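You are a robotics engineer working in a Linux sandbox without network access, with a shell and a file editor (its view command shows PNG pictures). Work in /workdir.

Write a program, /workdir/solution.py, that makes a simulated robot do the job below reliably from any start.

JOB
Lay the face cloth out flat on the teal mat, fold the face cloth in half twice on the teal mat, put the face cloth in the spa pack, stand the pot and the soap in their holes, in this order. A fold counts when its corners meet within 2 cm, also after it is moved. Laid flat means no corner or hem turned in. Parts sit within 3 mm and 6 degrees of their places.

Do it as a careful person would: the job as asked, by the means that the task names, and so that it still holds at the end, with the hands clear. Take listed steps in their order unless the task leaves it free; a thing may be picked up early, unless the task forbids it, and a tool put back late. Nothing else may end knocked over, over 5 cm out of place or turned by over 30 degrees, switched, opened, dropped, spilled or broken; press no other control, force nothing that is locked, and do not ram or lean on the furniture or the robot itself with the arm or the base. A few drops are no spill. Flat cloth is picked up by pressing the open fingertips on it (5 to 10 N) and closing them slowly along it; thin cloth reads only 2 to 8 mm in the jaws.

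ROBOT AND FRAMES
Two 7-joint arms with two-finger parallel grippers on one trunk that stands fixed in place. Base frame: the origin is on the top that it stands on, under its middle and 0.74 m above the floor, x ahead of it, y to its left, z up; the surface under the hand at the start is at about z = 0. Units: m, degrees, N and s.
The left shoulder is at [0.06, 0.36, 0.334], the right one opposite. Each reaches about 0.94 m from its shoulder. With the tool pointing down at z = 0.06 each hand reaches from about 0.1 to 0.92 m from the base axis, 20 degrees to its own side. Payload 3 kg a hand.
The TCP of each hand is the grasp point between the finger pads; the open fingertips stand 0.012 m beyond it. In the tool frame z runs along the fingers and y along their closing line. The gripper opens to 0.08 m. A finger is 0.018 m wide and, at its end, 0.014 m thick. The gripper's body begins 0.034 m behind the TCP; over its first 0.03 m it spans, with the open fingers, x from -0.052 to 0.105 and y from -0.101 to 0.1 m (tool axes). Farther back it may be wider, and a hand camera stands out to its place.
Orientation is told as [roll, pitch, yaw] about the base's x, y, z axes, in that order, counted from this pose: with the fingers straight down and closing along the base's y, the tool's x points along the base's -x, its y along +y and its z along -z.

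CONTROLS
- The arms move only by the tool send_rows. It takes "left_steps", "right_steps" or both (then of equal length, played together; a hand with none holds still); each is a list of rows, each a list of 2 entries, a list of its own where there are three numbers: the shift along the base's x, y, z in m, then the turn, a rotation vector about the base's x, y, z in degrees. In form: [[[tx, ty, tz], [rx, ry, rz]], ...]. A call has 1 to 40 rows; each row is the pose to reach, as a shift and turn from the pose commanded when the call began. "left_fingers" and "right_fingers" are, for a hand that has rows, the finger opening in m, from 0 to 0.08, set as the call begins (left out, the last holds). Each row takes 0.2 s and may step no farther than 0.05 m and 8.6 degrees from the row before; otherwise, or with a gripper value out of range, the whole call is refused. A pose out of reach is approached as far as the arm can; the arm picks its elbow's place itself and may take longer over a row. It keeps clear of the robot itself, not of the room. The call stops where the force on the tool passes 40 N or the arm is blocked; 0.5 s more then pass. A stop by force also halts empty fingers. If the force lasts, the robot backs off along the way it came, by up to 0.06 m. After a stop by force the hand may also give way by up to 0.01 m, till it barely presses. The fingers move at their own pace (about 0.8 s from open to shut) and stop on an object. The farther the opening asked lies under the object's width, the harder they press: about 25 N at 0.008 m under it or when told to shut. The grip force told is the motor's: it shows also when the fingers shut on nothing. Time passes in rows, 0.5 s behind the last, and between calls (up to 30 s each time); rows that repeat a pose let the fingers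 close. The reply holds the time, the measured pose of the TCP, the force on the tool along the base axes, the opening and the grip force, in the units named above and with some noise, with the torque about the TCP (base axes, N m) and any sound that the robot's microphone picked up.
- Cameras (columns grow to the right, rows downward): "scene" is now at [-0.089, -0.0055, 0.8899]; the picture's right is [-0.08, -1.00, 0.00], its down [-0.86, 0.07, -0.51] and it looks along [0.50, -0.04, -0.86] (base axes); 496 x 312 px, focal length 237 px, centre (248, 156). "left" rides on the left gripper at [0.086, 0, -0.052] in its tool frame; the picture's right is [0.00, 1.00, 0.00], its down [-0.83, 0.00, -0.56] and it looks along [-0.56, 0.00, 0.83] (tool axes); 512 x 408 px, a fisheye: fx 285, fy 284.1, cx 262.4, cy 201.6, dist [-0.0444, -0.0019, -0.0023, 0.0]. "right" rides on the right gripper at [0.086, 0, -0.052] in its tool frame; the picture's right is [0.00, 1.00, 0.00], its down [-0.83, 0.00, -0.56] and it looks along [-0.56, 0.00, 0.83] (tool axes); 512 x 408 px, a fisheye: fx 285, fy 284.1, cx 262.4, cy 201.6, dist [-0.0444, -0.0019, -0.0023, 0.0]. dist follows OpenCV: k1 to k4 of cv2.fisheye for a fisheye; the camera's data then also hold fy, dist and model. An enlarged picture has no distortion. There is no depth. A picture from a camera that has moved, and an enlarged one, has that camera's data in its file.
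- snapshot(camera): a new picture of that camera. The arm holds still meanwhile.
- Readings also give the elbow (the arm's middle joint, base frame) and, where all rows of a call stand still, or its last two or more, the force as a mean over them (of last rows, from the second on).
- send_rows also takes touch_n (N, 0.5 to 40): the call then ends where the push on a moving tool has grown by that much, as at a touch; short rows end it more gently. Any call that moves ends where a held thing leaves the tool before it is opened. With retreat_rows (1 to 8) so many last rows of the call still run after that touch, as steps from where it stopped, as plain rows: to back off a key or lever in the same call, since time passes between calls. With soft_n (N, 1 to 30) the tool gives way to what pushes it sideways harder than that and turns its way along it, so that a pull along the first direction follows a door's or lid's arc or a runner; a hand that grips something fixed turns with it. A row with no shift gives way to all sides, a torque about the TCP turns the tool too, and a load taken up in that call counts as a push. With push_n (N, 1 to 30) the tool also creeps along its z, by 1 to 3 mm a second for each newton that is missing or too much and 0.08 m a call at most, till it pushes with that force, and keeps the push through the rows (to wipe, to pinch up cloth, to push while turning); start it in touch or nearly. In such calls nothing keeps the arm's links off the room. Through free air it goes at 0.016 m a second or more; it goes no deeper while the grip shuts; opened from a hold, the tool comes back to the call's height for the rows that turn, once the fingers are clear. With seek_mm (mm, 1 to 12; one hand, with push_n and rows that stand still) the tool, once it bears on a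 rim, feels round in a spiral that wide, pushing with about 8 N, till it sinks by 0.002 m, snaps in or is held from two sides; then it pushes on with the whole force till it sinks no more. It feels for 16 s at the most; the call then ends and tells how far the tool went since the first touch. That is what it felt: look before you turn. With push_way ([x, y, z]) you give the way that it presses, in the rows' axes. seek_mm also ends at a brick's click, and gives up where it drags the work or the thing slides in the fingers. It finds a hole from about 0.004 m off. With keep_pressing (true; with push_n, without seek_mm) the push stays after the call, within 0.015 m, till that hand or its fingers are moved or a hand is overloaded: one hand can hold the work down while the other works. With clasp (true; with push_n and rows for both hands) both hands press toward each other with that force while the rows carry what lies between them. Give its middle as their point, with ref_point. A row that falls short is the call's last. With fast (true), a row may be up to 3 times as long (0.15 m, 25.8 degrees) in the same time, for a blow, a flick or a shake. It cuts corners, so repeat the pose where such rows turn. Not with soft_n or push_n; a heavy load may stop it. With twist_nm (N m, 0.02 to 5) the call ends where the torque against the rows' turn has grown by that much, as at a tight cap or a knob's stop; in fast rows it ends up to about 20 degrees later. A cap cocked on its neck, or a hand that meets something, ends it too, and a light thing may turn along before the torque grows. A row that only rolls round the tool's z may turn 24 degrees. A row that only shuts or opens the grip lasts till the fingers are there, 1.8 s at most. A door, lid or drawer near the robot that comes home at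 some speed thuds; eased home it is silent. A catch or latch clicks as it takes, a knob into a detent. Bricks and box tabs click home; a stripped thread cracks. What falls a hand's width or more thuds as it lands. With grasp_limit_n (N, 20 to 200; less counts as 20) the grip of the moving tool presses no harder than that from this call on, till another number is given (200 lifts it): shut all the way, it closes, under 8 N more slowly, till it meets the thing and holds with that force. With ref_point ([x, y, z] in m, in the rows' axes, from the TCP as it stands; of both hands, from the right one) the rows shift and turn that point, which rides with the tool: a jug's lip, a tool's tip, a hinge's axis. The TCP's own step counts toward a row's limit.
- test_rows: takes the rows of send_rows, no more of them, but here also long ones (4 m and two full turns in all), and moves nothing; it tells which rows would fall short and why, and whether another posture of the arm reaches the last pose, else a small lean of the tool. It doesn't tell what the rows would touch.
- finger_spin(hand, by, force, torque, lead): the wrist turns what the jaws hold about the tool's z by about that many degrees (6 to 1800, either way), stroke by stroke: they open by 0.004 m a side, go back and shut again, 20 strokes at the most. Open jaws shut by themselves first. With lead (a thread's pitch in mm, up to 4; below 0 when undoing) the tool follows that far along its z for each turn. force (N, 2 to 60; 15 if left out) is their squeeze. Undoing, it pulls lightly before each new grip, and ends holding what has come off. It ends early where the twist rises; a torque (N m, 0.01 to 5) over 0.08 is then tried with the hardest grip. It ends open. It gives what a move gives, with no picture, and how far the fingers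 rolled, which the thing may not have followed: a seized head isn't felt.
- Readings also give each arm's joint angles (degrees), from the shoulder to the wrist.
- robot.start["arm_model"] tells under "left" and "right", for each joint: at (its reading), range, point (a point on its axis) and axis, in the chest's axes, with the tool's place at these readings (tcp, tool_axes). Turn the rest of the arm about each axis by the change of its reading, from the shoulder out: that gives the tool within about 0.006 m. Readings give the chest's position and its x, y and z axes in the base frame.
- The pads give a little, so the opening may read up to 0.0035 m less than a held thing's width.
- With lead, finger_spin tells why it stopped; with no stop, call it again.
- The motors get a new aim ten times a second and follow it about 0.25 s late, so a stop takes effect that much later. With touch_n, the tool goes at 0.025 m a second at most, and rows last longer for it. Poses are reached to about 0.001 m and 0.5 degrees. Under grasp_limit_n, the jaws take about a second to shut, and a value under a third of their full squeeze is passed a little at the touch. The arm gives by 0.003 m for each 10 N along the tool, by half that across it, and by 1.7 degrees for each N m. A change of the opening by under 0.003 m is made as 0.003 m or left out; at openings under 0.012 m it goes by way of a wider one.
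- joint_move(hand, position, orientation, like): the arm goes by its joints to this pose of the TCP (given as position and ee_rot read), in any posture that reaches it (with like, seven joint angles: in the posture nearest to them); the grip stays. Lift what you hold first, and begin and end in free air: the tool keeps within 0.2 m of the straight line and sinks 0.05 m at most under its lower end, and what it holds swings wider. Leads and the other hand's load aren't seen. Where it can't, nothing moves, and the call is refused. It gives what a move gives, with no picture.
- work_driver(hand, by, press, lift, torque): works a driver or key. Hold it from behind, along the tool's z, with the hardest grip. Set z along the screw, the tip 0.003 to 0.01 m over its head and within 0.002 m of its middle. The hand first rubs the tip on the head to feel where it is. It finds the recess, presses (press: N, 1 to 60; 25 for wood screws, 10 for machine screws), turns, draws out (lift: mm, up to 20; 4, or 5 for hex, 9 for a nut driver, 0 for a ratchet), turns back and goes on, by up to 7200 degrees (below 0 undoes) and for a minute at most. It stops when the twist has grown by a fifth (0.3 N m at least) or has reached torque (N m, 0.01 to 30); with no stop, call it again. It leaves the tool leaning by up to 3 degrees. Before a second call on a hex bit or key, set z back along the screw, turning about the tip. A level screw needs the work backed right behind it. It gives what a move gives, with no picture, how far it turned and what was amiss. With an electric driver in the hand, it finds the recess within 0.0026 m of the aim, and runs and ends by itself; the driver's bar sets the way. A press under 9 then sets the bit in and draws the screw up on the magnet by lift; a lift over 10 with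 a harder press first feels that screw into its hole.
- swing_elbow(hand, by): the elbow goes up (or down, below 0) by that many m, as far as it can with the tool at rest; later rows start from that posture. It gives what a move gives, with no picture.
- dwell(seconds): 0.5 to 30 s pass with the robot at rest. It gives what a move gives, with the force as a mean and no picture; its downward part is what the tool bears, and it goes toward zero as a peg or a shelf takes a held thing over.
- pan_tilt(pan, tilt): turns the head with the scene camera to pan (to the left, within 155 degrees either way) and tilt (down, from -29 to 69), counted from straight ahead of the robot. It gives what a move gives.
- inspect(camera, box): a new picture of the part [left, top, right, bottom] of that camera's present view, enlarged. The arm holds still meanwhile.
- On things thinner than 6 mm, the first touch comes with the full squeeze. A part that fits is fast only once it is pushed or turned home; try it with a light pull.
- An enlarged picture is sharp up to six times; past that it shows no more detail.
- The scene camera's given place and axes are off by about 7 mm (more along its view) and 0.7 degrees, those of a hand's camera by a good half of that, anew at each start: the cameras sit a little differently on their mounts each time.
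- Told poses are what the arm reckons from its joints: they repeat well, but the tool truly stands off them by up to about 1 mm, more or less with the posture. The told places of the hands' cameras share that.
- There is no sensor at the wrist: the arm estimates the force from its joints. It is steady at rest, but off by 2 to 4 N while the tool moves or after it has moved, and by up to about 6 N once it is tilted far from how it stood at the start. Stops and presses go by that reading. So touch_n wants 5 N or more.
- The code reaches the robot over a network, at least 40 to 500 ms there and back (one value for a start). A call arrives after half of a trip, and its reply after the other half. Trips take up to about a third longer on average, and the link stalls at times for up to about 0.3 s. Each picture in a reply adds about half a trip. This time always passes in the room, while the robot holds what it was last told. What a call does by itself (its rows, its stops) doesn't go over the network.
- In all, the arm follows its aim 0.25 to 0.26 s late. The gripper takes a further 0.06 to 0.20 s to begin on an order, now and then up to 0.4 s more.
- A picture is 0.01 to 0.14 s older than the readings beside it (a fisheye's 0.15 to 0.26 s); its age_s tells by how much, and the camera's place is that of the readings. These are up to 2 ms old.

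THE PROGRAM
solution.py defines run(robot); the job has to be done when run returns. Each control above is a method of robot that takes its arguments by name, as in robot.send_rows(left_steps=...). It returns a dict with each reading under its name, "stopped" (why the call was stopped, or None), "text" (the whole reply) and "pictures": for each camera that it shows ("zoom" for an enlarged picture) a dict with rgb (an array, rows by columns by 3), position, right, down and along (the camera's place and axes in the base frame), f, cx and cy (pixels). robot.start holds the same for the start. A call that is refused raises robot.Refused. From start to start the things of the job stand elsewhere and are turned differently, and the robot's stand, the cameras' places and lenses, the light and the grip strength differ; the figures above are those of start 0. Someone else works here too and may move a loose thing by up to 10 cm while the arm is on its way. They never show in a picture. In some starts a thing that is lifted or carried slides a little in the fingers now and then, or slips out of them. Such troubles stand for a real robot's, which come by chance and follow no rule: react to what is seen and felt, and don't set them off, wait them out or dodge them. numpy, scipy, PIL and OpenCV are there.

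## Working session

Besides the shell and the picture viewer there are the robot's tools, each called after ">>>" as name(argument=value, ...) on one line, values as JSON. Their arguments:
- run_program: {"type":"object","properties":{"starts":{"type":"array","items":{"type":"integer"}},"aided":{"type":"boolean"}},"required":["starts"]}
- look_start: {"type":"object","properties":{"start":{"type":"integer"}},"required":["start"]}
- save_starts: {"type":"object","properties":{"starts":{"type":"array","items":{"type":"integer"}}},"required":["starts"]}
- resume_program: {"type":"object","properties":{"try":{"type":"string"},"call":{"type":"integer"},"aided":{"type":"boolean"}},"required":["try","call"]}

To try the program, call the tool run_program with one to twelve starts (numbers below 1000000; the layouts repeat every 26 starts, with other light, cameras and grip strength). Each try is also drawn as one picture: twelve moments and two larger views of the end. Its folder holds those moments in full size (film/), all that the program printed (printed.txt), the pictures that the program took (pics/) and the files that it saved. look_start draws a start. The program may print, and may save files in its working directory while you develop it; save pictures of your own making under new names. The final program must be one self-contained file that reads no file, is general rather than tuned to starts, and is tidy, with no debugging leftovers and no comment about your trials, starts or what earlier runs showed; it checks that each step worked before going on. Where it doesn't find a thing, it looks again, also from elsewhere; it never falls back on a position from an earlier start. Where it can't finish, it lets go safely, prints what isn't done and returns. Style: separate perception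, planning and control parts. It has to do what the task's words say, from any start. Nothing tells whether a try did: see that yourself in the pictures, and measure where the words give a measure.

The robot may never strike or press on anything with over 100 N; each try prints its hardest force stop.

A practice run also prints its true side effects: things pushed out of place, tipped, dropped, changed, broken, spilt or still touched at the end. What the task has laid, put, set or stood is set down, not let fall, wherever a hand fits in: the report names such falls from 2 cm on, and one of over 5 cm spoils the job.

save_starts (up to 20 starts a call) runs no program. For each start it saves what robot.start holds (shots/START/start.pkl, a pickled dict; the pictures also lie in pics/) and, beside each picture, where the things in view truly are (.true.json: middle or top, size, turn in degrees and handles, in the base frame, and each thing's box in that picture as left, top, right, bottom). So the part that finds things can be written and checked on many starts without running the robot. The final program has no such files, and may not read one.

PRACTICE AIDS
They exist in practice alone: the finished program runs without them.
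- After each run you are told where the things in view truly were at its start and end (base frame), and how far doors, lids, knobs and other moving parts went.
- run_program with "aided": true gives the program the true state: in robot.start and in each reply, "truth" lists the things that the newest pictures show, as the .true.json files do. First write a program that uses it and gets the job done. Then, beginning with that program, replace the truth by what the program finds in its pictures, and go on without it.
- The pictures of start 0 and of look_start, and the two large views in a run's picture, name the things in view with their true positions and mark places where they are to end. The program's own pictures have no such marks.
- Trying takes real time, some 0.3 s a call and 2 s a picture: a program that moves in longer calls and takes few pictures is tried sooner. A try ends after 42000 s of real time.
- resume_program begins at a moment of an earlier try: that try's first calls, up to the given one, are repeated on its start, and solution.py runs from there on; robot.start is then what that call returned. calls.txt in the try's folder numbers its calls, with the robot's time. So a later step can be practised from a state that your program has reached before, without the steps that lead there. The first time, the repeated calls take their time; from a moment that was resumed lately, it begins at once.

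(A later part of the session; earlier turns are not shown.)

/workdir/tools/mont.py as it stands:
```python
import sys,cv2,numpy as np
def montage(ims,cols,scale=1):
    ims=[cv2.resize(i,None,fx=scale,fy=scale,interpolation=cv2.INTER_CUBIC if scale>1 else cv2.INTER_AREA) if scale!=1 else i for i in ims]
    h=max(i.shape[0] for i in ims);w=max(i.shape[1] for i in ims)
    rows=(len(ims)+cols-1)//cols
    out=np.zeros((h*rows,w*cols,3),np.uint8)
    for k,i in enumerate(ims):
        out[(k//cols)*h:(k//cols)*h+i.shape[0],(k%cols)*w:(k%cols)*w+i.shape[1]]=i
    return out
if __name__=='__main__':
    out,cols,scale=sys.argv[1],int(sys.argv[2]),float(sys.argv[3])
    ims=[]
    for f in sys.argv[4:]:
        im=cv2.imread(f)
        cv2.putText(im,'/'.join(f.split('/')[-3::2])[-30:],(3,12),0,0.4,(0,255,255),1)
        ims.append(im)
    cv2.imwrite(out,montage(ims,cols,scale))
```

```bash
cd /workdir && grep TEST runs/019_start0/log.txt | cut -c1-700; for s in 0 1 2 3 4 5 6 7 8 9 10 12; do echo "== $s"; grep -E "^RES (insert|grip|in |seek|placed)|TXT" runs/019_start$s/log.txt | sed -E "s/\|r .*//; s/\{'name.*'centre': (\[[^]]*\]).*'yaw': ([-0-9.]+), 'tilt': ([0-9]+).*\}/\1 \2 tilt \3/; s/^RES //; s/t [0-9.]+ \|l //" | cut -c1-130 | tr '\n' ';'; echo; done | cut -c1-900
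```

```text
TEST {'stopped': None, 'text': 'every row is in reach', 'every row is in reach': '', 'pictures': {}}
TEST {'stopped': None, 'text': 'left hand would fall short: row 2 (row 2: the arm is stretched; short by 0.385 m and 34.0 degrees; no clear posture reaches the last pose from here)', 'left hand would fall short': 'row 2 (row 2: the arm is stretched; short by 0.385 m and 34.0 degrees; no clear posture reaches the last pose from here)', 'pictures': {}}
== 0
insert top [0.6753, 0.3396, 0.0341] F[-3.3, -0.6, 4.6] w0.0 g19.2 ;grip [0.4027, 0.1852, 0.0308] F[-0.6, 0.2, 1.4] w0.0339 g19.5 ;in [0.6373, 0.3413, 0.0562] F[-0.5, -0.4, 0.4] w0.0332 g18.3 ;   TXT the left tool went since the first touch: [0.0019, 0.0007, -0.0121];   TXT stopped in row 3 (left hand): it sank and bears again, or is held from two sides; the commanded pose is now the measured on;seek [0.64, 0.3424, 0.0437] F[-0.3, -0.3, 1.5] w0.0334 g18.7 ;placed [0.635, 0.342, 0.024] 166.0 tilt 0 hole 0.1028 -0.0502 [0.576, 0.244, 0.018] [0.579, 0.244, 0.018];grip [0.3751, 0.3018, 0.031] F[-1.5, -0.8, 2.6] w0.0326 g19.9 ;in [0.5523, 0.3501, 0.0527] F[-1.2, -0.7, -0.8] w0.0326 g19.9 ;   TXT the left tool went since the first touch: [-0.0011, -0.0005, -0.0063];   TXT stopped in row 3 (left hand): it sank and bears again, or is held from two sides; the commanded pose is now the measured on;
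== 1
insert top [0.6546, 0.4486, 0.0339] F[1.2, -1.3, -0.1] w0.0 g20.4 ;grip [0.3744, 0.2868, 0.0308] F[-0.4, -2.0, 0.2] w0.0336 g18.3 ;in [0.617, 0.4476, 0.0385] F[0.8, -2.0, 0.1] w0.0336 g17.5 ;placed [0.617, 0.448, 0.024] -172.0 tilt 0 hole 0.103 -0.051 [0.566, 0.345, 0.018] [0.567, 0.345, 0.018];grip [0.3869, 0.3613, 0.0306] F[0.9, -1.6, -0.5] w0.0326 g17.2 ;in [0.53, 0.4476, 0.0385] F[-0.3, -1.6, -1.0] w0.0326 g18.1 ;placed [0.53, 0.448, 0.022] 90.0 tilt 0 hole 0.103 0.036 [0.566, 0.345, 0.018] [0.567, 0.345, 0.018];
== 2
   TXT stopped in row 6 (left hand): the force on the tool passed its limit at 40 N (the readings are from after the stop); the co;insert top [0.4814, 0.3354, 0.0345] F[0.8, 0.7, -2.2] w0.0 g0.0 ;grip [0.4178, 0.243, 0.0305] F[1.9, 1.8, -0.1] w0.0336 g18.0 ;in [0.5181, 0.3416, 0.0522] F[1.6, 0.1, 1.4] w0.0336 g18.1 ;   TXT the left tool went since the first touch: [0.0026, 0.0023, -0.0138];   TXT stopped in row 3 (left hand): it sank and bears again, or is held from two sides; the commanded pose is now the measured on;seek [0.5209, 0.344, 0.0382] F[2.1, 1.8, 0.0] w0.0336 g17.6 ;placed [0.522, 0.345, 0.024] 157.0 tilt 0 hole 0.1025 -0.0496 [0.555, 0.454, 0.018] [0.551, 0.451, 0.018];grip [0.3472, 0.3198, 0.0311] F[0.8, 0.8, -0.1] w0.0325 g17.8 ;   TXT stopped in row 4 (left hand): the held thing left the tool; the commanded pose is now the measured one;in [0.5423, 0.3465, 0.0521] F[2.7, 0
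== 3
insert top [0.6708, 0.4425, 0.0342] F[-4.0, -1.4, 9.4] w0.0 g26.5 ;grip [0.4017, 0.2777, 0.0313] F[0.6, 0.4, 1.9] w0.0333 g20.1 ;   TXT stopped in row 7 (left hand): the held thing left the tool; the commanded pose is now the measured one;in [0.6333, 0.4429, 0.034] F[-0.5, -0.3, 1.1] w0.0 g13.4 ;placed [0.522, 0.342, 0.021] 88.0 tilt 89 hole -0.0081 0.0587 [0.581, 0.347, 0.018] [0.579, 0.343, 0.018];grip [0.3701, 0.3506, 0.0304] F[0.9, 0.9, 1.0] w0.0326 g20.1 ;in [0.5485, 0.4478, 0.0523] F[1.2, -1.0, 2.1] w0.0326 g20.2 ;   TXT the left tool went since the first touch: [-0.0063, 0.0016, -0.0012];seek [0.5423, 0.4497, 0.0509] F[0.3, -6.2, 9.0] w0.0326 g20.3 ;placed [0.542, 0.45, 0.036] 87.0 tilt 0 hole 0.095 0.041 [0.578, 0.353, 0.018] [0.579, 0.343, 0.018];
== 4
insert top [0.6648, 0.4447, 0.0342] F[-0.2, 0.1, 1.7] w0.0 g16.8 ;grip [0.4094, 0.258, 0.0311] F[2.0, -2.3, 1.1] w0.0337 g20.7 ;   TXT stopped in row 12 (left hand): the held thing left the tool; the commanded pose is now the measured one;in [0.6286, 0.4457, 0.0664] F[0.8, 0.1, 4.8] w0.0238 g0.0 ;   TXT the left tool went since the first touch: [-0.0052, -0.0088, -0.0002];seek [0.6241, 0.437, 0.0659] F[-0.3, -0.9, 8.8] w0.0238 g0.3 ;placed [0.607, 0.427, 0.038] 154.0 tilt 0 hole 0.0845 -0.0295 [0.576, 0.343, 0.018] [0.576, 0.343, 0.018];grip [0.3788, 0.3749, 0.0286] F[0.7, -0.9, 0.8] w0.0323 g20.7 ;in [0.5413, 0.4472, 0.0525] F[1.0, -1.1, 1.8] w0.0323 g21.2 ;   TXT the left tool went since the first touch: [0.0043, -0.0012, -0.0078];   TXT stopped in row 3 (left hand): it sank and bears again, or is held from two sides; the commanded pose is now the measured on;seek [0.5457, 0.4462, 0.04
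== 5
   TXT stopped in row 6 (left hand): the force on the tool passed its limit at 40 N (the readings are from after the stop); the co;insert top [0.469, 0.2867, 0.0345] F[0.5, -1.6, -2.4] w0.0 g0.0 ;grip [0.3871, 0.2771, 0.0304] F[-0.1, -0.2, -2.1] w0.0335 g18.4 ;in [0.5053, 0.2806, 0.0387] F[2.4, 0.0, -1.8] w0.0335 g18.3 ;placed [0.505, 0.281, 0.024] 136.0 tilt 0 hole 0.1033 -0.0515 [0.572, 0.375, 0.018] [0.571, 0.375, 0.018];grip [0.3386, 0.3596, 0.0307] F[-0.7, 0.1, -1.9] w0.0327 g18.7 ;in [0.5908, 0.268, 0.0388] F[1.3, -1.1, -1.6] w0.0327 g18.8 ;placed [0.591, 0.268, 0.022] -99.0 tilt 0 hole 0.1027 0.0355 [0.572, 0.375, 0.018] [0.571, 0.375, 0.018];
== 6
insert top [0.6684, 0.4312, 0.0343] F[0.5, 0.0, -0.3] w0.0 g18.5 ;grip [0.3716, 0.2482, 0.0312] F[1.4, -1.2, 0.2] w0.0336 g18.1 ;in [0.6326, 0.4379, 0.0392] F[-1.6, -0.2, 1.3] w0.0336 g18.0 ;placed [0.632, 0.438, 0.024] 153.0 tilt 0 hole 0.1032 -0.0498 [0.565, 0.345, 0.018] [0.565, 0.345, 0.018];grip [0.3289, 0.3559, 0.0305] F[-0.1, 0.2, 1.4] w0.0325 g18.9 ;in [0.5469, 0.4535, 0.0525] F[0.1, 1.3, 0.9] w0.0325 g18.4 ;   TXT the left tool went since the first touch: [-0.0006, 0.0015, -0.0138];   TXT stopped in row 3 (left hand): it sank and bears again, or is held from two sides; the commanded pose is now the measured on;seek [0.5462, 0.4549, 0.0383] F[-0.2, -0.5, 1.8] w0.0325 g17.8 ;placed [0.547, 0.455, 0.022] 80.0 tilt 0 hole 0.1044 0.0357 [0.564, 0.346, 0.018] [0.565, 0.345, 0.018];
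== 7
insert top [0.6639, 0.4419, 0.0339] F[-0.9, -1.8, 0.7] w0.0 g15.7 ;grip [0.4128, 0.274, 0.0309] F[-1.8, -1.0, 0.6] w0.0336 g20.2 ;in [0.6259, 0.4409, 0.0385] F[-0.8, -1.4, 1.8] w0.0336 g19.9 ;placed [0.626, 0.442, 0.024] 149.0 tilt 0 hole 0.1041 -0.0508 [0.577, 0.337, 0.018] [0.578, 0.337, 0.018];grip [0.3609, 0.3549, 0.0311] F[0.0, -2.3, 1.0] w0.0327 g20.2 ;in [0.5401, 0.4394, 0.0388] F[-0.4, -1.6, 0.0] w0.0327 g20.3 ;placed [0.539, 0.44, 0.022] 91.0 tilt 0 hole 0.1036 0.0362 [0.577, 0.337, 0.018] [0.578, 0.337, 0.018];
== 8
insert top [0.6557, 0.4452, 0.0342] F[0.3, -0.8, 0.5] w0.0 g35.3 ;   TXT stopped in row 1 (left hand): the force on the tool passed its limit at 44 N (the readings are from after the stop); the co;grip [0.4122, 0.2643, 0.0447] F[-0.4, -0.4, 1.3] w0.0525 g0.2 ;in [0.6188, 0.4458, 0.0475] F[-0.5, -0.2, 1.0] w0.0525 g0.1 ;   TXT the left tool went since the first touch: [-0.0061, 0.0011, -0.0003];seek [0.6125, 0.447, 0.0468] F[-3.3, -1.5, 9.7] w0.0525 g0.0 ;placed [0.408, 0.264, 0.016] 96.0 tilt 0 hole -0.0863 0.1491 [0.56, 0.345, 0.018] [0.565, 0.345, 0.018];grip [0.3856, 0.3636, 0.0263] F[-0.3, -0.9, 0.9] w0.0326 g17.2 ;in [0.5326, 0.4487, 0.0474] F[-1.0, -0.7, -0.7] w0.0326 g17.3 ;   TXT the left tool went since the first touch: [-0.0033, -0.0006, -0.01];   TXT stopped in row 3 (left hand): it sank and bears again, or is held from two sides; the commanded pose is now the measured on;seek
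== 9
insert top [0.6572, 0.4477, 0.0346] F[-0.8, 1.2, 1.7] w0.0 g25.0 ;grip [0.4043, 0.2587, 0.0308] F[-0.7, 0.5, 0.8] w0.0337 g18.5 ;in [0.6186, 0.4456, 0.0389] F[0.7, 2.3, 1.0] w0.0337 g17.5 ;placed [0.619, 0.446, 0.024] 151.0 tilt 0 hole 0.1036 -0.0495 [0.575, 0.34, 0.018] [0.575, 0.34, 0.018];grip [0.331, 0.3916, 0.0308] F[-0.3, 0.0, 2.0] w0.0327 g19.0 ;in [0.5337, 0.4405, 0.0387] F[1.1, 1.6, 0.0] w0.0327 g19.0 ;placed [0.534, 0.44, 0.022] -87.0 tilt 0 hole 0.102 0.0357 [0.575, 0.34, 0.018] [0.575, 0.34, 0.018];
== 10
insert top [0.656, 0.4393, 0.0343] F[0.9, -0.2, 2.6] w0.0 g29.0 ;grip [0.3949, 0.258, 0.0307] F[1.7, -1.0, 1.0] w0.0336 g18.4 ;   TXT stopped in row 4 (left hand): the held thing left the tool; the commanded pose is now the measured one;in [0.6194, 0.4424, 0.034] F[1.4, -0.6, 2.9] w0.0 g29.8 ;placed [0.398, 0.259, 0.016] 79.0 tilt 0 hole -0.0974 0.1606 [0.565, 0.345, 0.018] [0.562, 0.343, 0.018];grip [0.3554, 0.3577, 0.031] F[2.2, 0.9, 1.2] w0.0326 g18.4 ;in [0.5334, 0.4485, 0.0525] F[2.7, 0.7, 1.1] w0.0326 g18.5 ;   TXT the left tool went since the first touch: [-0.0009, 0.0047, -0.0089];seek [0.5327, 0.4532, 0.0434] F[1.9, 0.2, 9.6] w0.0331 g19.7 ;placed [0.53, 0.453, 0.036] 85.0 tilt 0 hole 0.0999 0.0481 [0.571, 0.35, 0.018] [0.562, 0.343, 0.018];
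== 12
insert top [0.6616, 0.4477, 0.0346] F[0.8, -0.4, 0.8] w0.0 g30.4 ;grip [0.3811, 0.2886, 0.0308] F[1.0, -0.3, 0.7] w0.0337 g17.4 ;in [0.6238, 0.4445, 0.0524] F[0.8, -0.2, -0.1] w0.0337 g17.9 ;   TXT the left tool went since the first touch: [0.002, -0.0005, -0.012];   TXT stopped in row 3 (left hand): it sank and bears again, or is held from two sides; the commanded pose is now the measured on;seek [0.6254, 0.4441, 0.0404] F[-0.2, 1.6, 0.3] w0.0337 g16.7 ;placed [0.622, 0.443, 0.024] 175.0 tilt 0 hole 0.1027 -0.0513 [0.578, 0.337, 0.018] [0.581, 0.339, 0.018];grip [0.3301, 0.3637, 0.031] F[1.9, -0.3, 1.6] w0.0326 g17.2 ;   TXT stopped in row 2 (left hand): the held thing left the tool; the commanded pose is now the measured one;in [0.4738, 0.4162, 0.0477] F[-0.5, -1.3, 3.5] w0.0 g31.7 ;   TXT the left tool went since the first touch: [-0.0013, -0.0064, 0.0];seek [0.4723, 0.4097, 0.0475] F
```

```bash
cd /workdir && ls runs/019_start5/pics | grep png | tr '\n' ' '; python3 tools/mont.py view/m.png 5 0.7 $(ls runs/019_start5/pics/*.png | tail -n +4)
```

```text
000_left.png 000_right.png 000_scene.png 001_zoom.png 002_zoom.png 006_left.png 007_right.png 010_left.png 011_right.png 013_left.png 014_right.png 017_right.png 021_left.png 023_left.png 025_left.png 033_left.png 035_left.png 037_left.png 041_left.png 043_left.png 046_left.png 050_left.png 054_left.png 056_left.png 059_left.png 062_left.png 065_left.png 067_left.png 072_left.png 074_left.png 
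```

View /workdir/view/m.png

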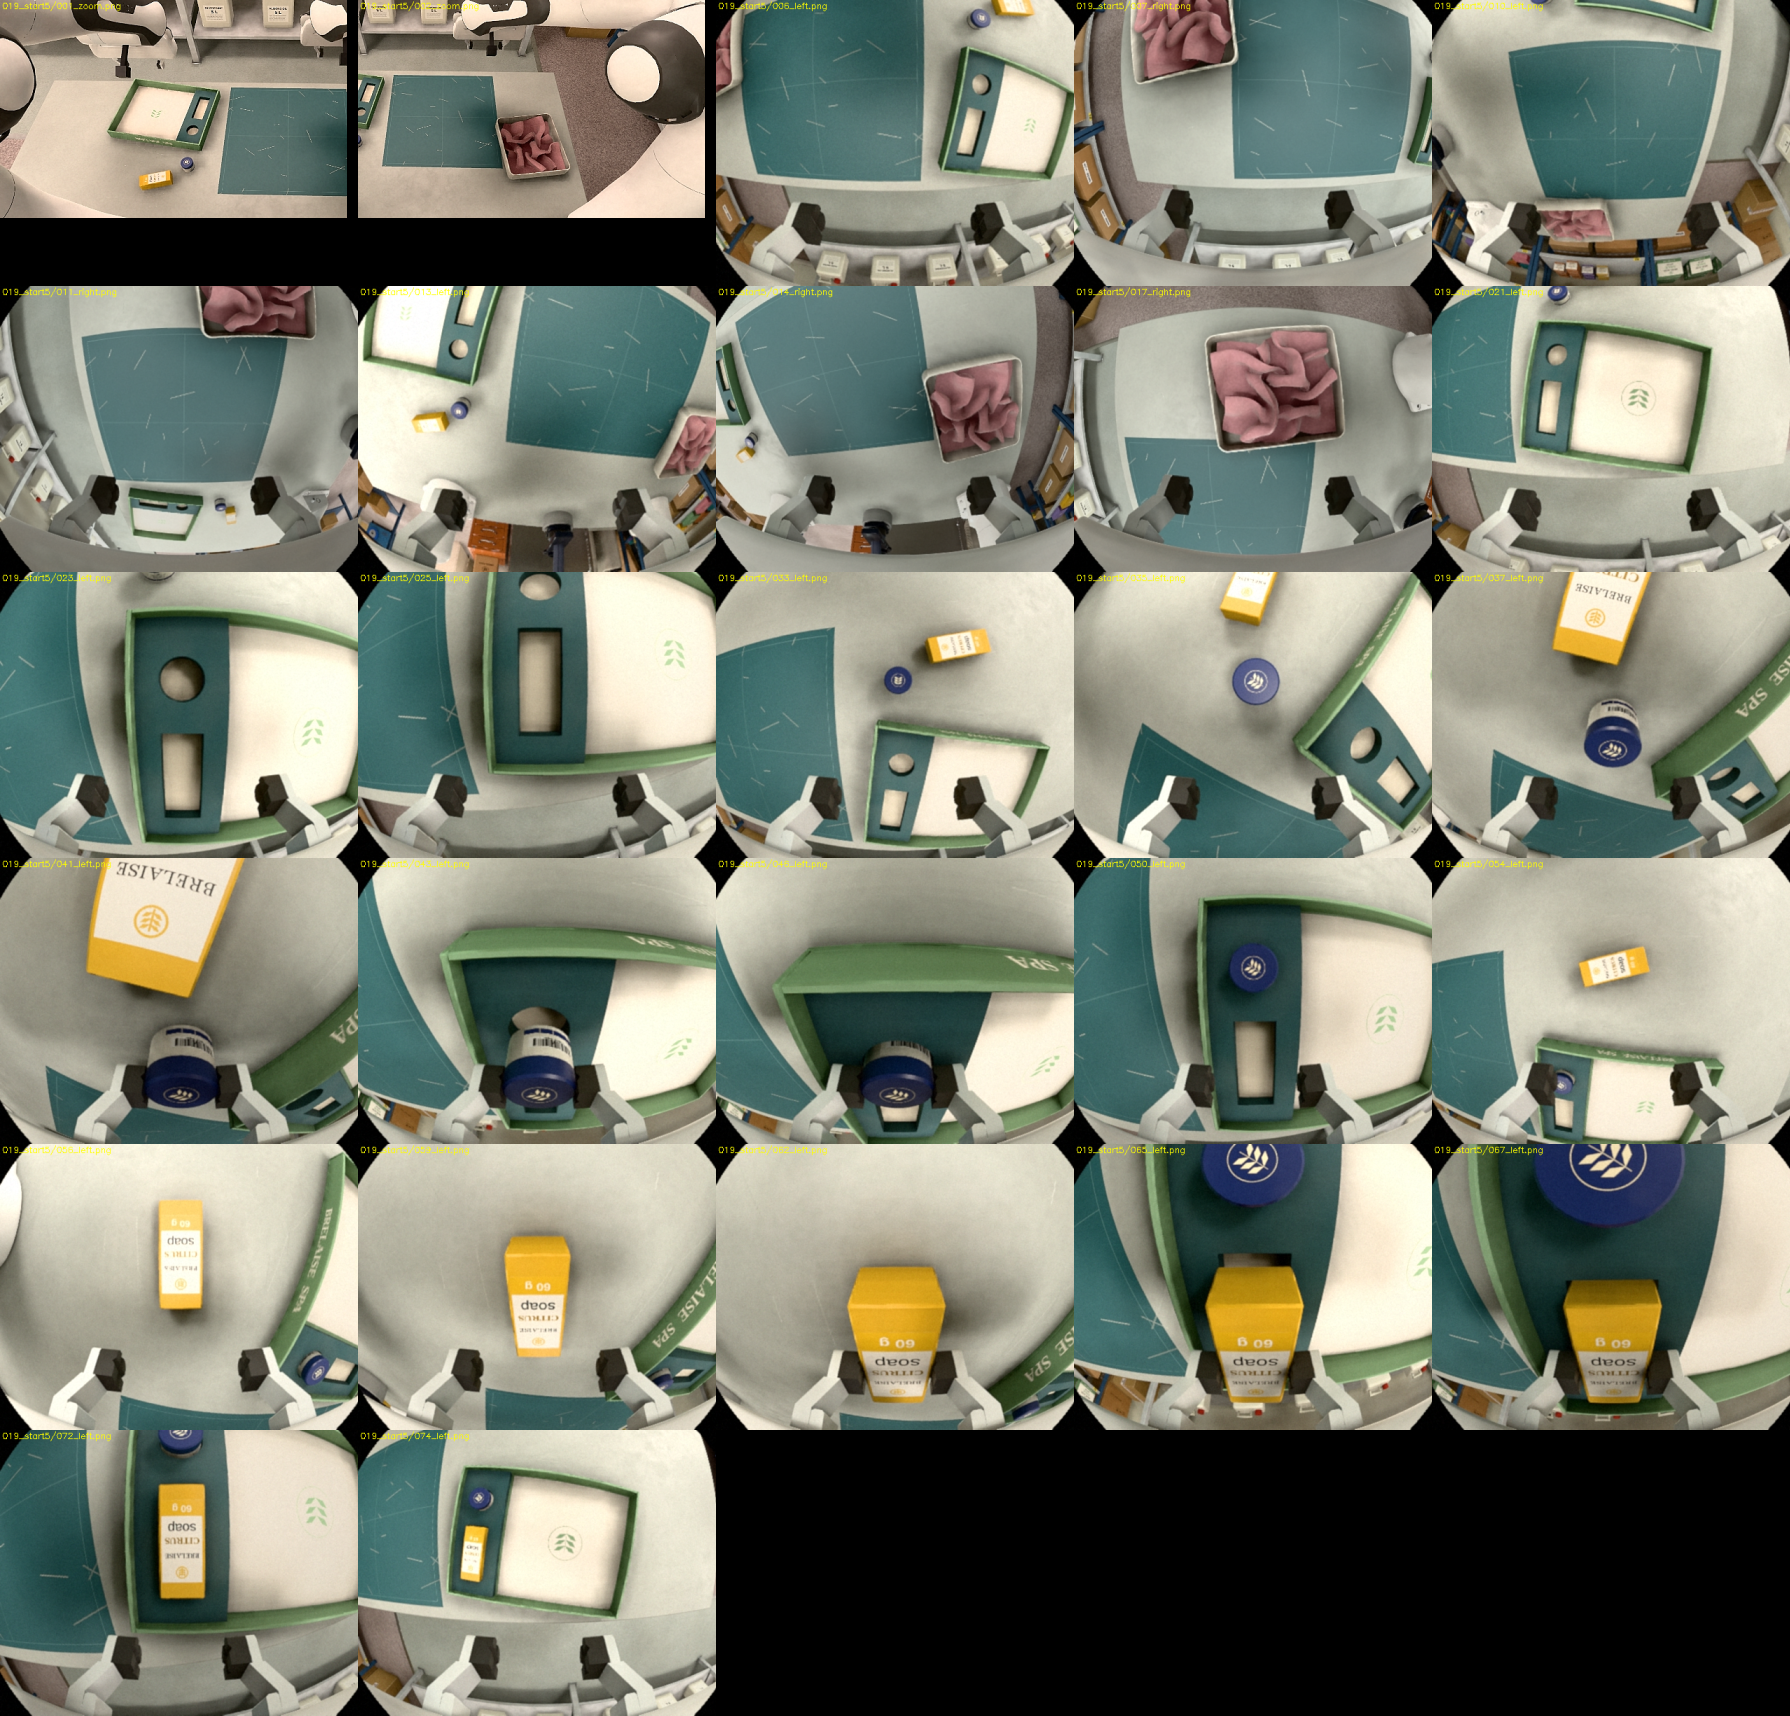

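```bash
cd /workdir; ls; ls src tools runs | head -100; wc -l src/*.py tools/*
```

```text
__pycache__
pics
runs
shots
solution.py
src
start0
tools
view
runs:
002_start1
003_start0
004_start0
005_start1
006_start1
007_start5
007_start8
008_start11
008_start12
008_start2
008_start5
008_start7
008_start8
009_start7
010_start7
011_start0
011_start11
011_start12
011_start2
011_start5
011_start6
011_start8
011_start9
012_start0
012_start11
012_start12
012_start2
012_start3
012_start4
012_start5
012_start6
012_start7
012_start8
012_start9
013_start11
013_start12
013_start2
013_start28
013_start31
013_start37
013_start38
013_start5
013_start54
013_start57
013_start80
013_start83
015_start11
015_start12
015_start2
015_start28
015_start31
015_start37
015_start38
015_start5
015_start54
015_start57
015_start80
015_start83
016_start106
016_start109
016_start11
016_start12
016_start2
016_start28
016_start31
016_start37
016_start38
016_start5
016_start57
016_start80
017_start106
017_start11
017_start12
017_start2
017_start28
017_start31
017_start38
017_start5
017_start57
017_start63
017_start80
017_start83
018_start106
018_start11
018_start12
018_start2
018_start28
018_start31
018_start38
018_start5
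018_start57
018_start63
018_start80
018_start83
019_start0
019_start1
019_start10
019_start12
019_start2
   57 src/common.py
   79 src/first.py
   19 src/p1.py
   64 src/p10.py
   45 src/p11.py
   29 src/p2.py
   18 src/p3.py
   31 src/p4.py
   95 src/p5.py
   64 src/p6.py
   46 src/p7.py
   53 src/p8.py
   47 src/p9.py
  103 src/probe_base.py
   27 tools/dry.py
   26 tools/geo.py
    3 tools/last.sh
   17 tools/mont.py
   13 tools/plans.py
    3 tools/res.sh
  839 total
```

```bash
cd /workdir; cat src/probe_base.py src/first.py src/common.py
```

```text
import json, pickle
import numpy as np
from scipy.spatial.transform import Rotation as Rot
DOWN = np.diag([-1.0, 1.0, -1.0])
def rot(yaw=0, pitch=0, roll=0):
    return Rot.from_euler('xyz',[roll,pitch,yaw],degrees=True)
class R:
    def __init__(s, robot):
        s.r=robot; s.last=robot.start; s.cmd={}
        for h in ('left','right'): s.sync(h)
    def sync(s,h):
        s.cmd[h]=(np.array(s.last[h+'_position']), Rot.from_euler('xyz',s.last[h+'_ee_rot'],degrees=True))
    def pos(s,h): return np.array(s.last[h+'_position'])
    def path(s, paths, fingers=None, **kw):
        args={}
        for h,P in paths.items():
            p0,r0=s.cmd[h]
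            args[h+'_steps']=[[[float(v) for v in (np.array(p)-p0)],[float(v) for v in (r*r0.inv()).as_rotvec(degrees=True)]] for p,r in P]
        for h,w in (fingers or {}).items(): args[h+'_fingers']=w
        s.last=s.r.send_rows(**args,**kw)
        for h,P in paths.items():
            if s.last['stopped'] or 'push_n' in kw or np.linalg.norm(s.pos(h)-P[-1][0])>0.005: s.sync(h)
            else: s.cmd[h]=(np.array(P[-1][0],float),P[-1][1])
        for l in s.last['text'].split('\n'):
            if not l.startswith(('t:','left_','right_','left j','right j','chest','head','truth','stops so far')) and 'changed by as much' not in l: print('   TXT',l[:160])
        return s.last
    def move(s, goals, step=0.04, fingers=None, hold=0, **kw):
        n=1
        G={}
        for h,(p,r) in goals.items():
            p0,r0=s.cmd[h]
            p=p0 if p is None else np.array(p,float); r=r0 if r is None else r
            G[h]=(p,r)
            n=max(n,int(np.ceil(np.linalg.norm(p-p0)/step)),int(np.ceil(np.degrees((r*r0.inv()).magnitude())/8)))
        paths={}
        for h,(p,r) in G.items():
            p0,r0=s.cmd[h]; rv=(r*r0.inv()).as_rotvec()
            paths[h]=[(p0+(p-p0)*k/n,Rot.from_rotvec(rv*k/n)*r0) for k in range(1,n+1)]+[(p,r)]*hold
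        N=n+hold
        for a in range(0,N,40):
            out=s.path({h:P[a:a+40] for h,P in paths.items()},fingers if a==0 else None,**kw)
            if out['stopped']: break
        return out
    def show(s,tag=''):
        L=s.last
        print(tag,'t',L['t'],*[f"|{h[0]} {L[h+'_position']} F{L[h+'_contact_force']} w{L[h+'_width']} g{L[h+'_grip_force']}" for h in ('left','right')])
def thing(rep,name,key='centre'):
    T=rep['truth']
    if isinstance(T,dict): T=T['things']
    for t in T:
        if t['name']==name and key in t: return t

def cl(r,tag=''):
    o=r.r.snapshot(camera='scene'); t=thing(o,'face cloth')
    print(tag,'cloth',t and (t['own_corners'],t['lies_open'],t['top_z']))
    return t

import sys
class Tee:
    def __init__(s): s.f=open('log.txt','w')
    def write(s,x): s.f.write(x); s.f.flush()
    def flush(s): pass
def quiet(): sys.stdout=Tee()

def unit(a): return np.array([np.cos(np.radians(a)),np.sin(np.radians(a))])
def ang(v): return np.degrees(np.arctan2(v[1],v[0]))
def yaw_of(r,h):
    y=r.cmd[h][1].as_euler('xyz',degrees=True)[2]
    c=-80 if h=='left' else 80
    return (y-c+180)%360-180+c
def via(r,ways,step=0.045,fingers=None,**kw):
    def six(h):
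        e=r.cmd[h][1].as_euler('xyz',degrees=True); return np.array([*r.cmd[h][0],yaw_of(r,h),e[1],e[0]])
    cur={h:six(h) for h in ways}
    rows={h:[] for h in ways}
    ways={h:[np.array((list(x)+[0,0])[:6],float) for x in W] for h,W in ways.items()}
    for i in range(len(next(iter(ways.values())))):
        n=1
        for h in ways:
            d=ways[h][i]-cur[h]
            n=max(n,int(np.ceil(np.linalg.norm(d[:3])/step)),int(np.ceil(np.abs(d[3:]).sum()/8.4)))
        for h in ways:
            g=ways[h][i]
            for k in range(1,n+1):
                q=cur[h]+(g-cur[h])*k/n; rows[h].append((q[:3],rot(*q[3:])))
            cur[h]=g
    N=len(next(iter(rows.values())))
    for a in range(0,N,40):
        out=r.path({h:P[a:a+40] for h,P in rows.items()},fingers if a==0 else None,**kw)
        if out['stopped']: break
    return out
def pinch(r,hands):
    still={h:(None,None) for h in hands}
    r.move(still,hold=2,push_n=8); r.show('press')
    r.move(still,push_n=8,fingers={h:0 for h in hands}); r.show('shut')
def zoom(r,tag=''):
    p=r.r.start['pictures']['scene']
    def pr(X):
        d=np.array(X)-p['position']; z=d@p['along']; return np.array([p['cx']+p['f']*(d@p['right'])/z,p['cy']+p['f']*(d@p['down'])/z])
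    c=pr([0.47,-0.03,0]); s=p['f']*0.3
    o=r.r.inspect(camera='scene',box=[int(c[0]-s*1.2),int(c[1]-s*0.75),int(c[0]+s*1.2),int(c[1]+s*0.75)]); t=thing(o,'face cloth')
    print(tag,'cloth',t and (t['own_corners'],t['lies_open'],t['top_z']))
    return t
SH={'left':np.array([0.06,0.36]),'right':np.array([0.06,-0.36])}
def truth(r):
    t=thing(r.last,'face cloth')
    if t is None:
        t=thing(r.r.snapshot(camera='scene'),'face cloth')
    return np.array(t['own_corners']),t
def rep(r,tag):
    c,t=truth(r); print(tag,'t',r.last['t'],'cloth',t['own_corners'],t['lies_open'],t['top_z']); return c,t
def here(r,h,dz=0): return (*r.cmd[h][0][:2],r.cmd[h][0][2]+dz,yaw_of(r,h))
def look(r,yc,tag):
    via(r,{'left':[(*here(r,'left')[:2],0.1,yaw_of(r,'left')),(0.5,yc+0.14,0.29,-90)],'right':[(*here(r,'right')[:2],0.1,yaw_of(r,'right')),(0.5,yc-0.14,0.29,90)]})
    r.r.snapshot(camera='left'); r.last=dict(r.last,truth=r.r.snapshot(camera='right')['truth'])
    return rep(r,tag)
def pinch_edge(r,a,b,cen,w,side=0.016,over=0.012,z=0.017):
    a=a[:2];b=b[:2]
    if a[1]<b[1]-0.05 or (abs(a[1]-b[1])<=0.05 and a[0]>b[0]): a,b=b,a   # a: left hand
    e=(a-b)/np.linalg.norm(a-b); n=np.array([e[1],-e[0]])
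    if n@(cen[:2]-a)<0: n=-n
    th=ang(e); th=th if th>-90 else th+360
    pl=a-e*side+n*(over+w/2); pr=b+e*side+n*(over+w/2)
    via(r,{'left':[(*pl,0.07,th-180),(*pl,0.035,th-180),(*pl,z,th-180)],'right':[(*pr,0.07,th),(*pr,0.035,th),(*pr,z,th)]},fingers={'left':w,'right':w}); r.show('down')
    pinch(r,['left','right'])
    return pl,pr,th,n
def pair(c,sep,th,z):
    e=unit(th); return (*(np.array(c)+e*sep/2),z,th-180),(*(np.array(c)-e*sep/2),z,th)
def go(r,L,**kw): return via(r,{'left':[x[0] for x in L],'right':[x[1] for x in L]},**kw)
def lay(r,d,yc,sep,zrel,inn=0.03):
    xe=0.5+d*(0.15-inn-0.012-(zrel-0.05)*0.5)
    go(r,[pair((xe-d*0.31,yc),sep,90,0.33)])
    go(r,[pair((xe-d*0.30,yc),sep,90,0.29),pair((xe-d*0.05,yc),sep,90,zrel+0.013),pair((xe,yc),sep,90,zrel)],step=0.035); r.show('laid'); rep(r,'held')
    go(r,[pair((xe,yc),sep,90,zrel)],fingers={'left':0.05,'right':0.05})
def sides(c): return np.round([np.linalg.norm(c[i,:2]-c[(i+1)%4,:2]) for i in range(4)],3)
def down(r,W,z=0.014,zs=0.05,fingers=None):
    """W: {hand:(x,y,yaw[,pitch,roll])}"""
    via(r,{h:[(*w[:2],max(zs+0.03,0.08),*w[2:]),(*w[:2],zs,*w[2:])] for h,w in W.items()},fingers=fingers)
    via(r,{h:[(*w[:2],z,*w[2:])] for h,w in W.items()},touch_n=6,step=0.01); r.show('down')
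def first(robot,r,st,zrel=0.075):
    tr=thing(robot.start,'face cloth tray') or {1:dict(centre=[0.292,-0.28],yaw=99),10:dict(centre=[0.337,-0.283],yaw=54)}[st%26]
    my=thing(robot.start,'teal mat','top')['top'][1]; yc=my+0.015
    ty=tr['yaw']; tc=np.array(tr['centre'][:2])
    v=unit(ty); u=unit(ty-90)
    P=lambda a,b: tc+a*u+b*v
    top=max(P(a,b)[1] for a in(-.1,.1) for b in(-.09,.09))
    need=top-(yc-0.175)
    via(r,{'right':[(0.58,-0.48,0.28,20)],'left':[(0.45,0.1,0.25,-60)]})
    if need>0.005:
        yaw=ty-180; p=P(0,0.095+0.009+0.015); dv=np.array([0.3,-1.0]) if ty<90 else -v/v[1]
        q=p-0.015*v; g=q+dv*need
        via(r,{'left':[(*p,0.08,yaw),(*p,0.028,yaw)]},fingers={'left':0.08})
        via(r,{'left':[(*q,0.028,yaw),(*g,0.028,yaw),(*(g+0.015*v),0.028,yaw),(*(g+0.015*v),0.1,yaw)]},step=0.02); r.show('pushed')
        t2=thing(robot.snapshot(camera='left'),'face cloth tray'); print('tray',tr,'need',need,'->',t2)
        ty=t2['yaw']; tc=np.array(t2['centre'][:2]); v=unit(ty); u=unit(ty-90)
    p=P(-0.082,0.047); yaw=ty-90
    if yaw>30: yaw-=180
    yaw=ty-90
    via(r,{'left':[(*p,0.12,yaw),(*p,0.06,yaw),(*p,0.026,yaw)]},fingers={'left':0.036}); r.show()
    pinch(r,['left'])
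    for w in (0.04,0.045):
        if r.last['left_width']>0.003: break
        p=P(-0.08,0.08-w/2-0.014); via(r,{'left':[here(r,'left',0.02),(*p,0.05,yaw)]},fingers={'left':w}); via(r,{'left':[(*p,0.02,yaw)]},touch_n=6,step=0.01); pinch(r,['left'])
    pc=P(0.082,0.04); d=(pc-SH['right']); d/=np.linalg.norm(d); nl=np.array([-d[1],d[0]])
    pull=max(0.06,0.19-(p-SH['right'])@nl); q=p+nl*pull
    via(r,{'left':[(*p,0.07,yaw),(*q,0.10,yaw-20)]},step=0.03); r.show('pulled %.3f'%pull)
    c,t=rep(r,'pulled')
    C=c[2][:2]; cu,cv=(C-tc)@u,(C-tc)@v
    pc=P(min(cu-0.018,0.083),min(cv-0.022,0.045)); yr=ty+90
    via(r,{'right':[(*(pc+u*0.03),0.16,yr)]},fingers={'right':0.04}); robot.snapshot(camera='right')
    via(r,{'right':[(*pc,0.07,yr),(*pc,0.028,yr)]},step=0.03); r.show()
    pinch(r,['right'])
    via(r,{'right':[(*pc,0.10,yr)]},step=0.03); r.show(); rep(r,'two')
    if min(r.last['left_width'],r.last['right_width'])<0.001: raise RuntimeError('FAIL grasp')
    a,b=r.cmd['left'][0][:2],r.cmd['right'][0][:2]; sep=np.linalg.norm(a-b); th=ang(a-b)%360; m=(a+b)/2
    m2=m+np.array([0.03,0.04])
    go(r,[pair(m2,sep,th-15,0.22),pair(m2+[0.02,0.04],sep,max(90,th-35),0.34),pair((0.36,yc),sep,90,0.34)]); r.show('up')
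    go(r,[pair((0.36,yc),0.29,90,0.34)],touch_n=6,step=0.005); r.show('stretch'); rep(r,'stretched')
    sep=np.linalg.norm(r.pos('left')-r.pos('right'))-0.004
    lay(r,1,yc,sep,zrel,0.04)
    c,t=look(r,yc,'lay1')
    return yc,c,t
def flat(robot,r,st,zrel=0.075):
    yc,c,t=first(robot,r,st,zrel); print('RES first',zrel,t['lies_open'],t['top_z'],sides(c))
    for k in range(3):
        if sides(c).min()>0.288 and t['top_z']<0.014 and t['lies_open']>0.97: return yc,c,t
        i,j=[(0,1),(2,3)][k%2]
        a,b=sorted([c[i,:2],c[j,:2]],key=lambda p:-p[1]); e=(a-b)/np.linalg.norm(a-b); n=np.array([e[1],-e[0]])
        if n@(np.array(t['centre'][:2])-a)<0: n=-n
        th=ang(e); w=0.035; inn=0.003+w/2
        pl=a-e*0.016+n*inn; pr=b+e*0.016+n*inn
        down(r,{'left':(*pl,th-180),'right':(*pr,th)},z=0.016,fingers={'left':w,'right':w}); pinch(r,['left','right'])
        sep=np.linalg.norm(pl-pr); m=(pl+pr)/2; d=-1 if n[0]>0 else 1
        go(r,[pair(m,sep,th,0.06),pair(m+n*0.15,sep,th,0.25),pair((0.5-d*0.2,yc),sep,90,0.33)]); r.show('up')
        lay(r,d,yc,sep,0.05,inn)
        c,t=look(r,yc,'lay%d'%(k+2)); print('RES lay',t['lies_open'],t['top_z'],sides(c))
    if t['lies_open']<0.95: raise RuntimeError('not flat')
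    return yc,c,t
def spread(c):
    c=c[:,:2]; return 'rel',np.round((c-c.mean(0))*1000).astype(int).tolist(),'max',round(max(np.linalg.norm(a-b) for a in c for b in c),3)
import cv2
def project(p,X):
    d=np.asarray(X,float)-p['position']
    x,y,z=d@np.array(p['right']),d@np.array(p['down']),d@np.array(p['along'])
    r=np.hypot(x,y)+1e-12; t=np.arctan2(r,z); k=p['dist']
    td=t*(1+k[0]*t**2+k[1]*t**4+k[2]*t**6+k[3]*t**8)
    return np.stack([p['cx']+p['f']*td*x/r,p['cy']+p['fy']*td*y/r],-1)
def cloth_points(p,c,z,half=0.16):
    g=np.arange(-half,half,0.001); X=np.stack([c[0]+g[:,None]+0*g[None],c[1]+g[None]+0*g[:,None],np.full((len(g),len(g)),z)],-1)
    uv=project(p,X).astype(np.float32)-0.5
    im=cv2.remap(np.asarray(p['rgb'],np.uint8),uv[...,0],uv[...,1],cv2.INTER_LINEAR).astype(float)
    m=((im[...,0]-im[...,1])>0.14*im[...,0]+3).astype(np.uint8)
    m=cv2.morphologyEx(m,cv2.MORPH_OPEN,np.ones((5,5),np.uint8))
    n,lab,st,_=cv2.connectedComponentsWithStats(m)
    if n<2: return np.array([c+[a,b] for a in np.arange(-.08,.08,.01) for b in np.arange(-.08,.08,.01)])
    return X[lab==1+np.argmax(st[1:,4])][:,:2]
def rel(c,n):
    q=np.array([n[1],-n[0]]); d=c[:,:2]-c[:,:2].mean(0)
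    return 'along %s across %s max %d'%(np.round(d@n*1000).astype(int).tolist(),np.round(d@q*1000).astype(int).tolist(),1000*max(np.linalg.norm(a-b) for a in d for b in d))
def fresh(r,cam='scene'):
    t=thing(r.last,'face cloth')
    if t is None or 1: t=thing(r.r.snapshot(camera=cam),'face cloth') or thing(r.r.snapshot(camera='scene'),'face cloth')
    return np.array(t['own_corners']),t
def stepped(r,h,w,shift,push=8):
    r.move({h:(None,None)},hold=2,push_n=push); N=int(np.ceil((w-0.014)/0.009))
    for k in range(1,N+1):
        ww=w+(0.014-w)*k/N; p=r.cmd[h][0].copy(); p[:2]+=shift*(w-0.014)/2/N
        r.move({h:(p,None)},push_n=push,fingers={h:ww})
    r.move({h:(None,None)},push_n=push,fingers={h:0}); r.show('shut')
def fold1(robot,r,yc,c,w=0.04,zr=0.028,bias=0.0,xe=0.44,roll=0):
    a=(c[0,:2]+c[3,:2])/2; b=(c[1,:2]+c[2,:2])/2; e=(a-b)/np.linalg.norm(a-b); th=ang(e); n=np.array([e[1],-e[0]])
    pl=a-e*0.018+n*bias; pr=b+e*0.018+n*bias; sep=np.linalg.norm(pl-pr); m=(pl+pr)/2
    down(r,{'left':(*pl,th-180),'right':(*pr,th)},z=0.016,fingers={'left':w,'right':w}); pinch(r,['left','right'])
    go(r,[pair(m,sep,th,0.10),pair(m,sep,th,0.17),pair((xe+0.19,yc),sep,90,0.175)],step=0.03)
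    zr+=roll*0.00085; lean=lambda p:((*p[0],0,roll),(*p[1],0,-roll))
    go(r,[pair((xe+0.16,yc),sep,90,0.15),lean(pair((xe+0.03,yc),sep,90,zr+0.015)),lean(pair((xe,yc),sep,90,zr))],step=0.025)
    go(r,[lean(pair((xe,yc),sep,90,zr))],fingers={'left':0.05,'right':0.05})
    c,t=look(r,yc,'fold1'); print('RES fold1',t['lies_open'],t['top_z'],np.round((c[0]-c[3])*1000),np.round((c[1]-c[2])*1000))
    return c,t
```

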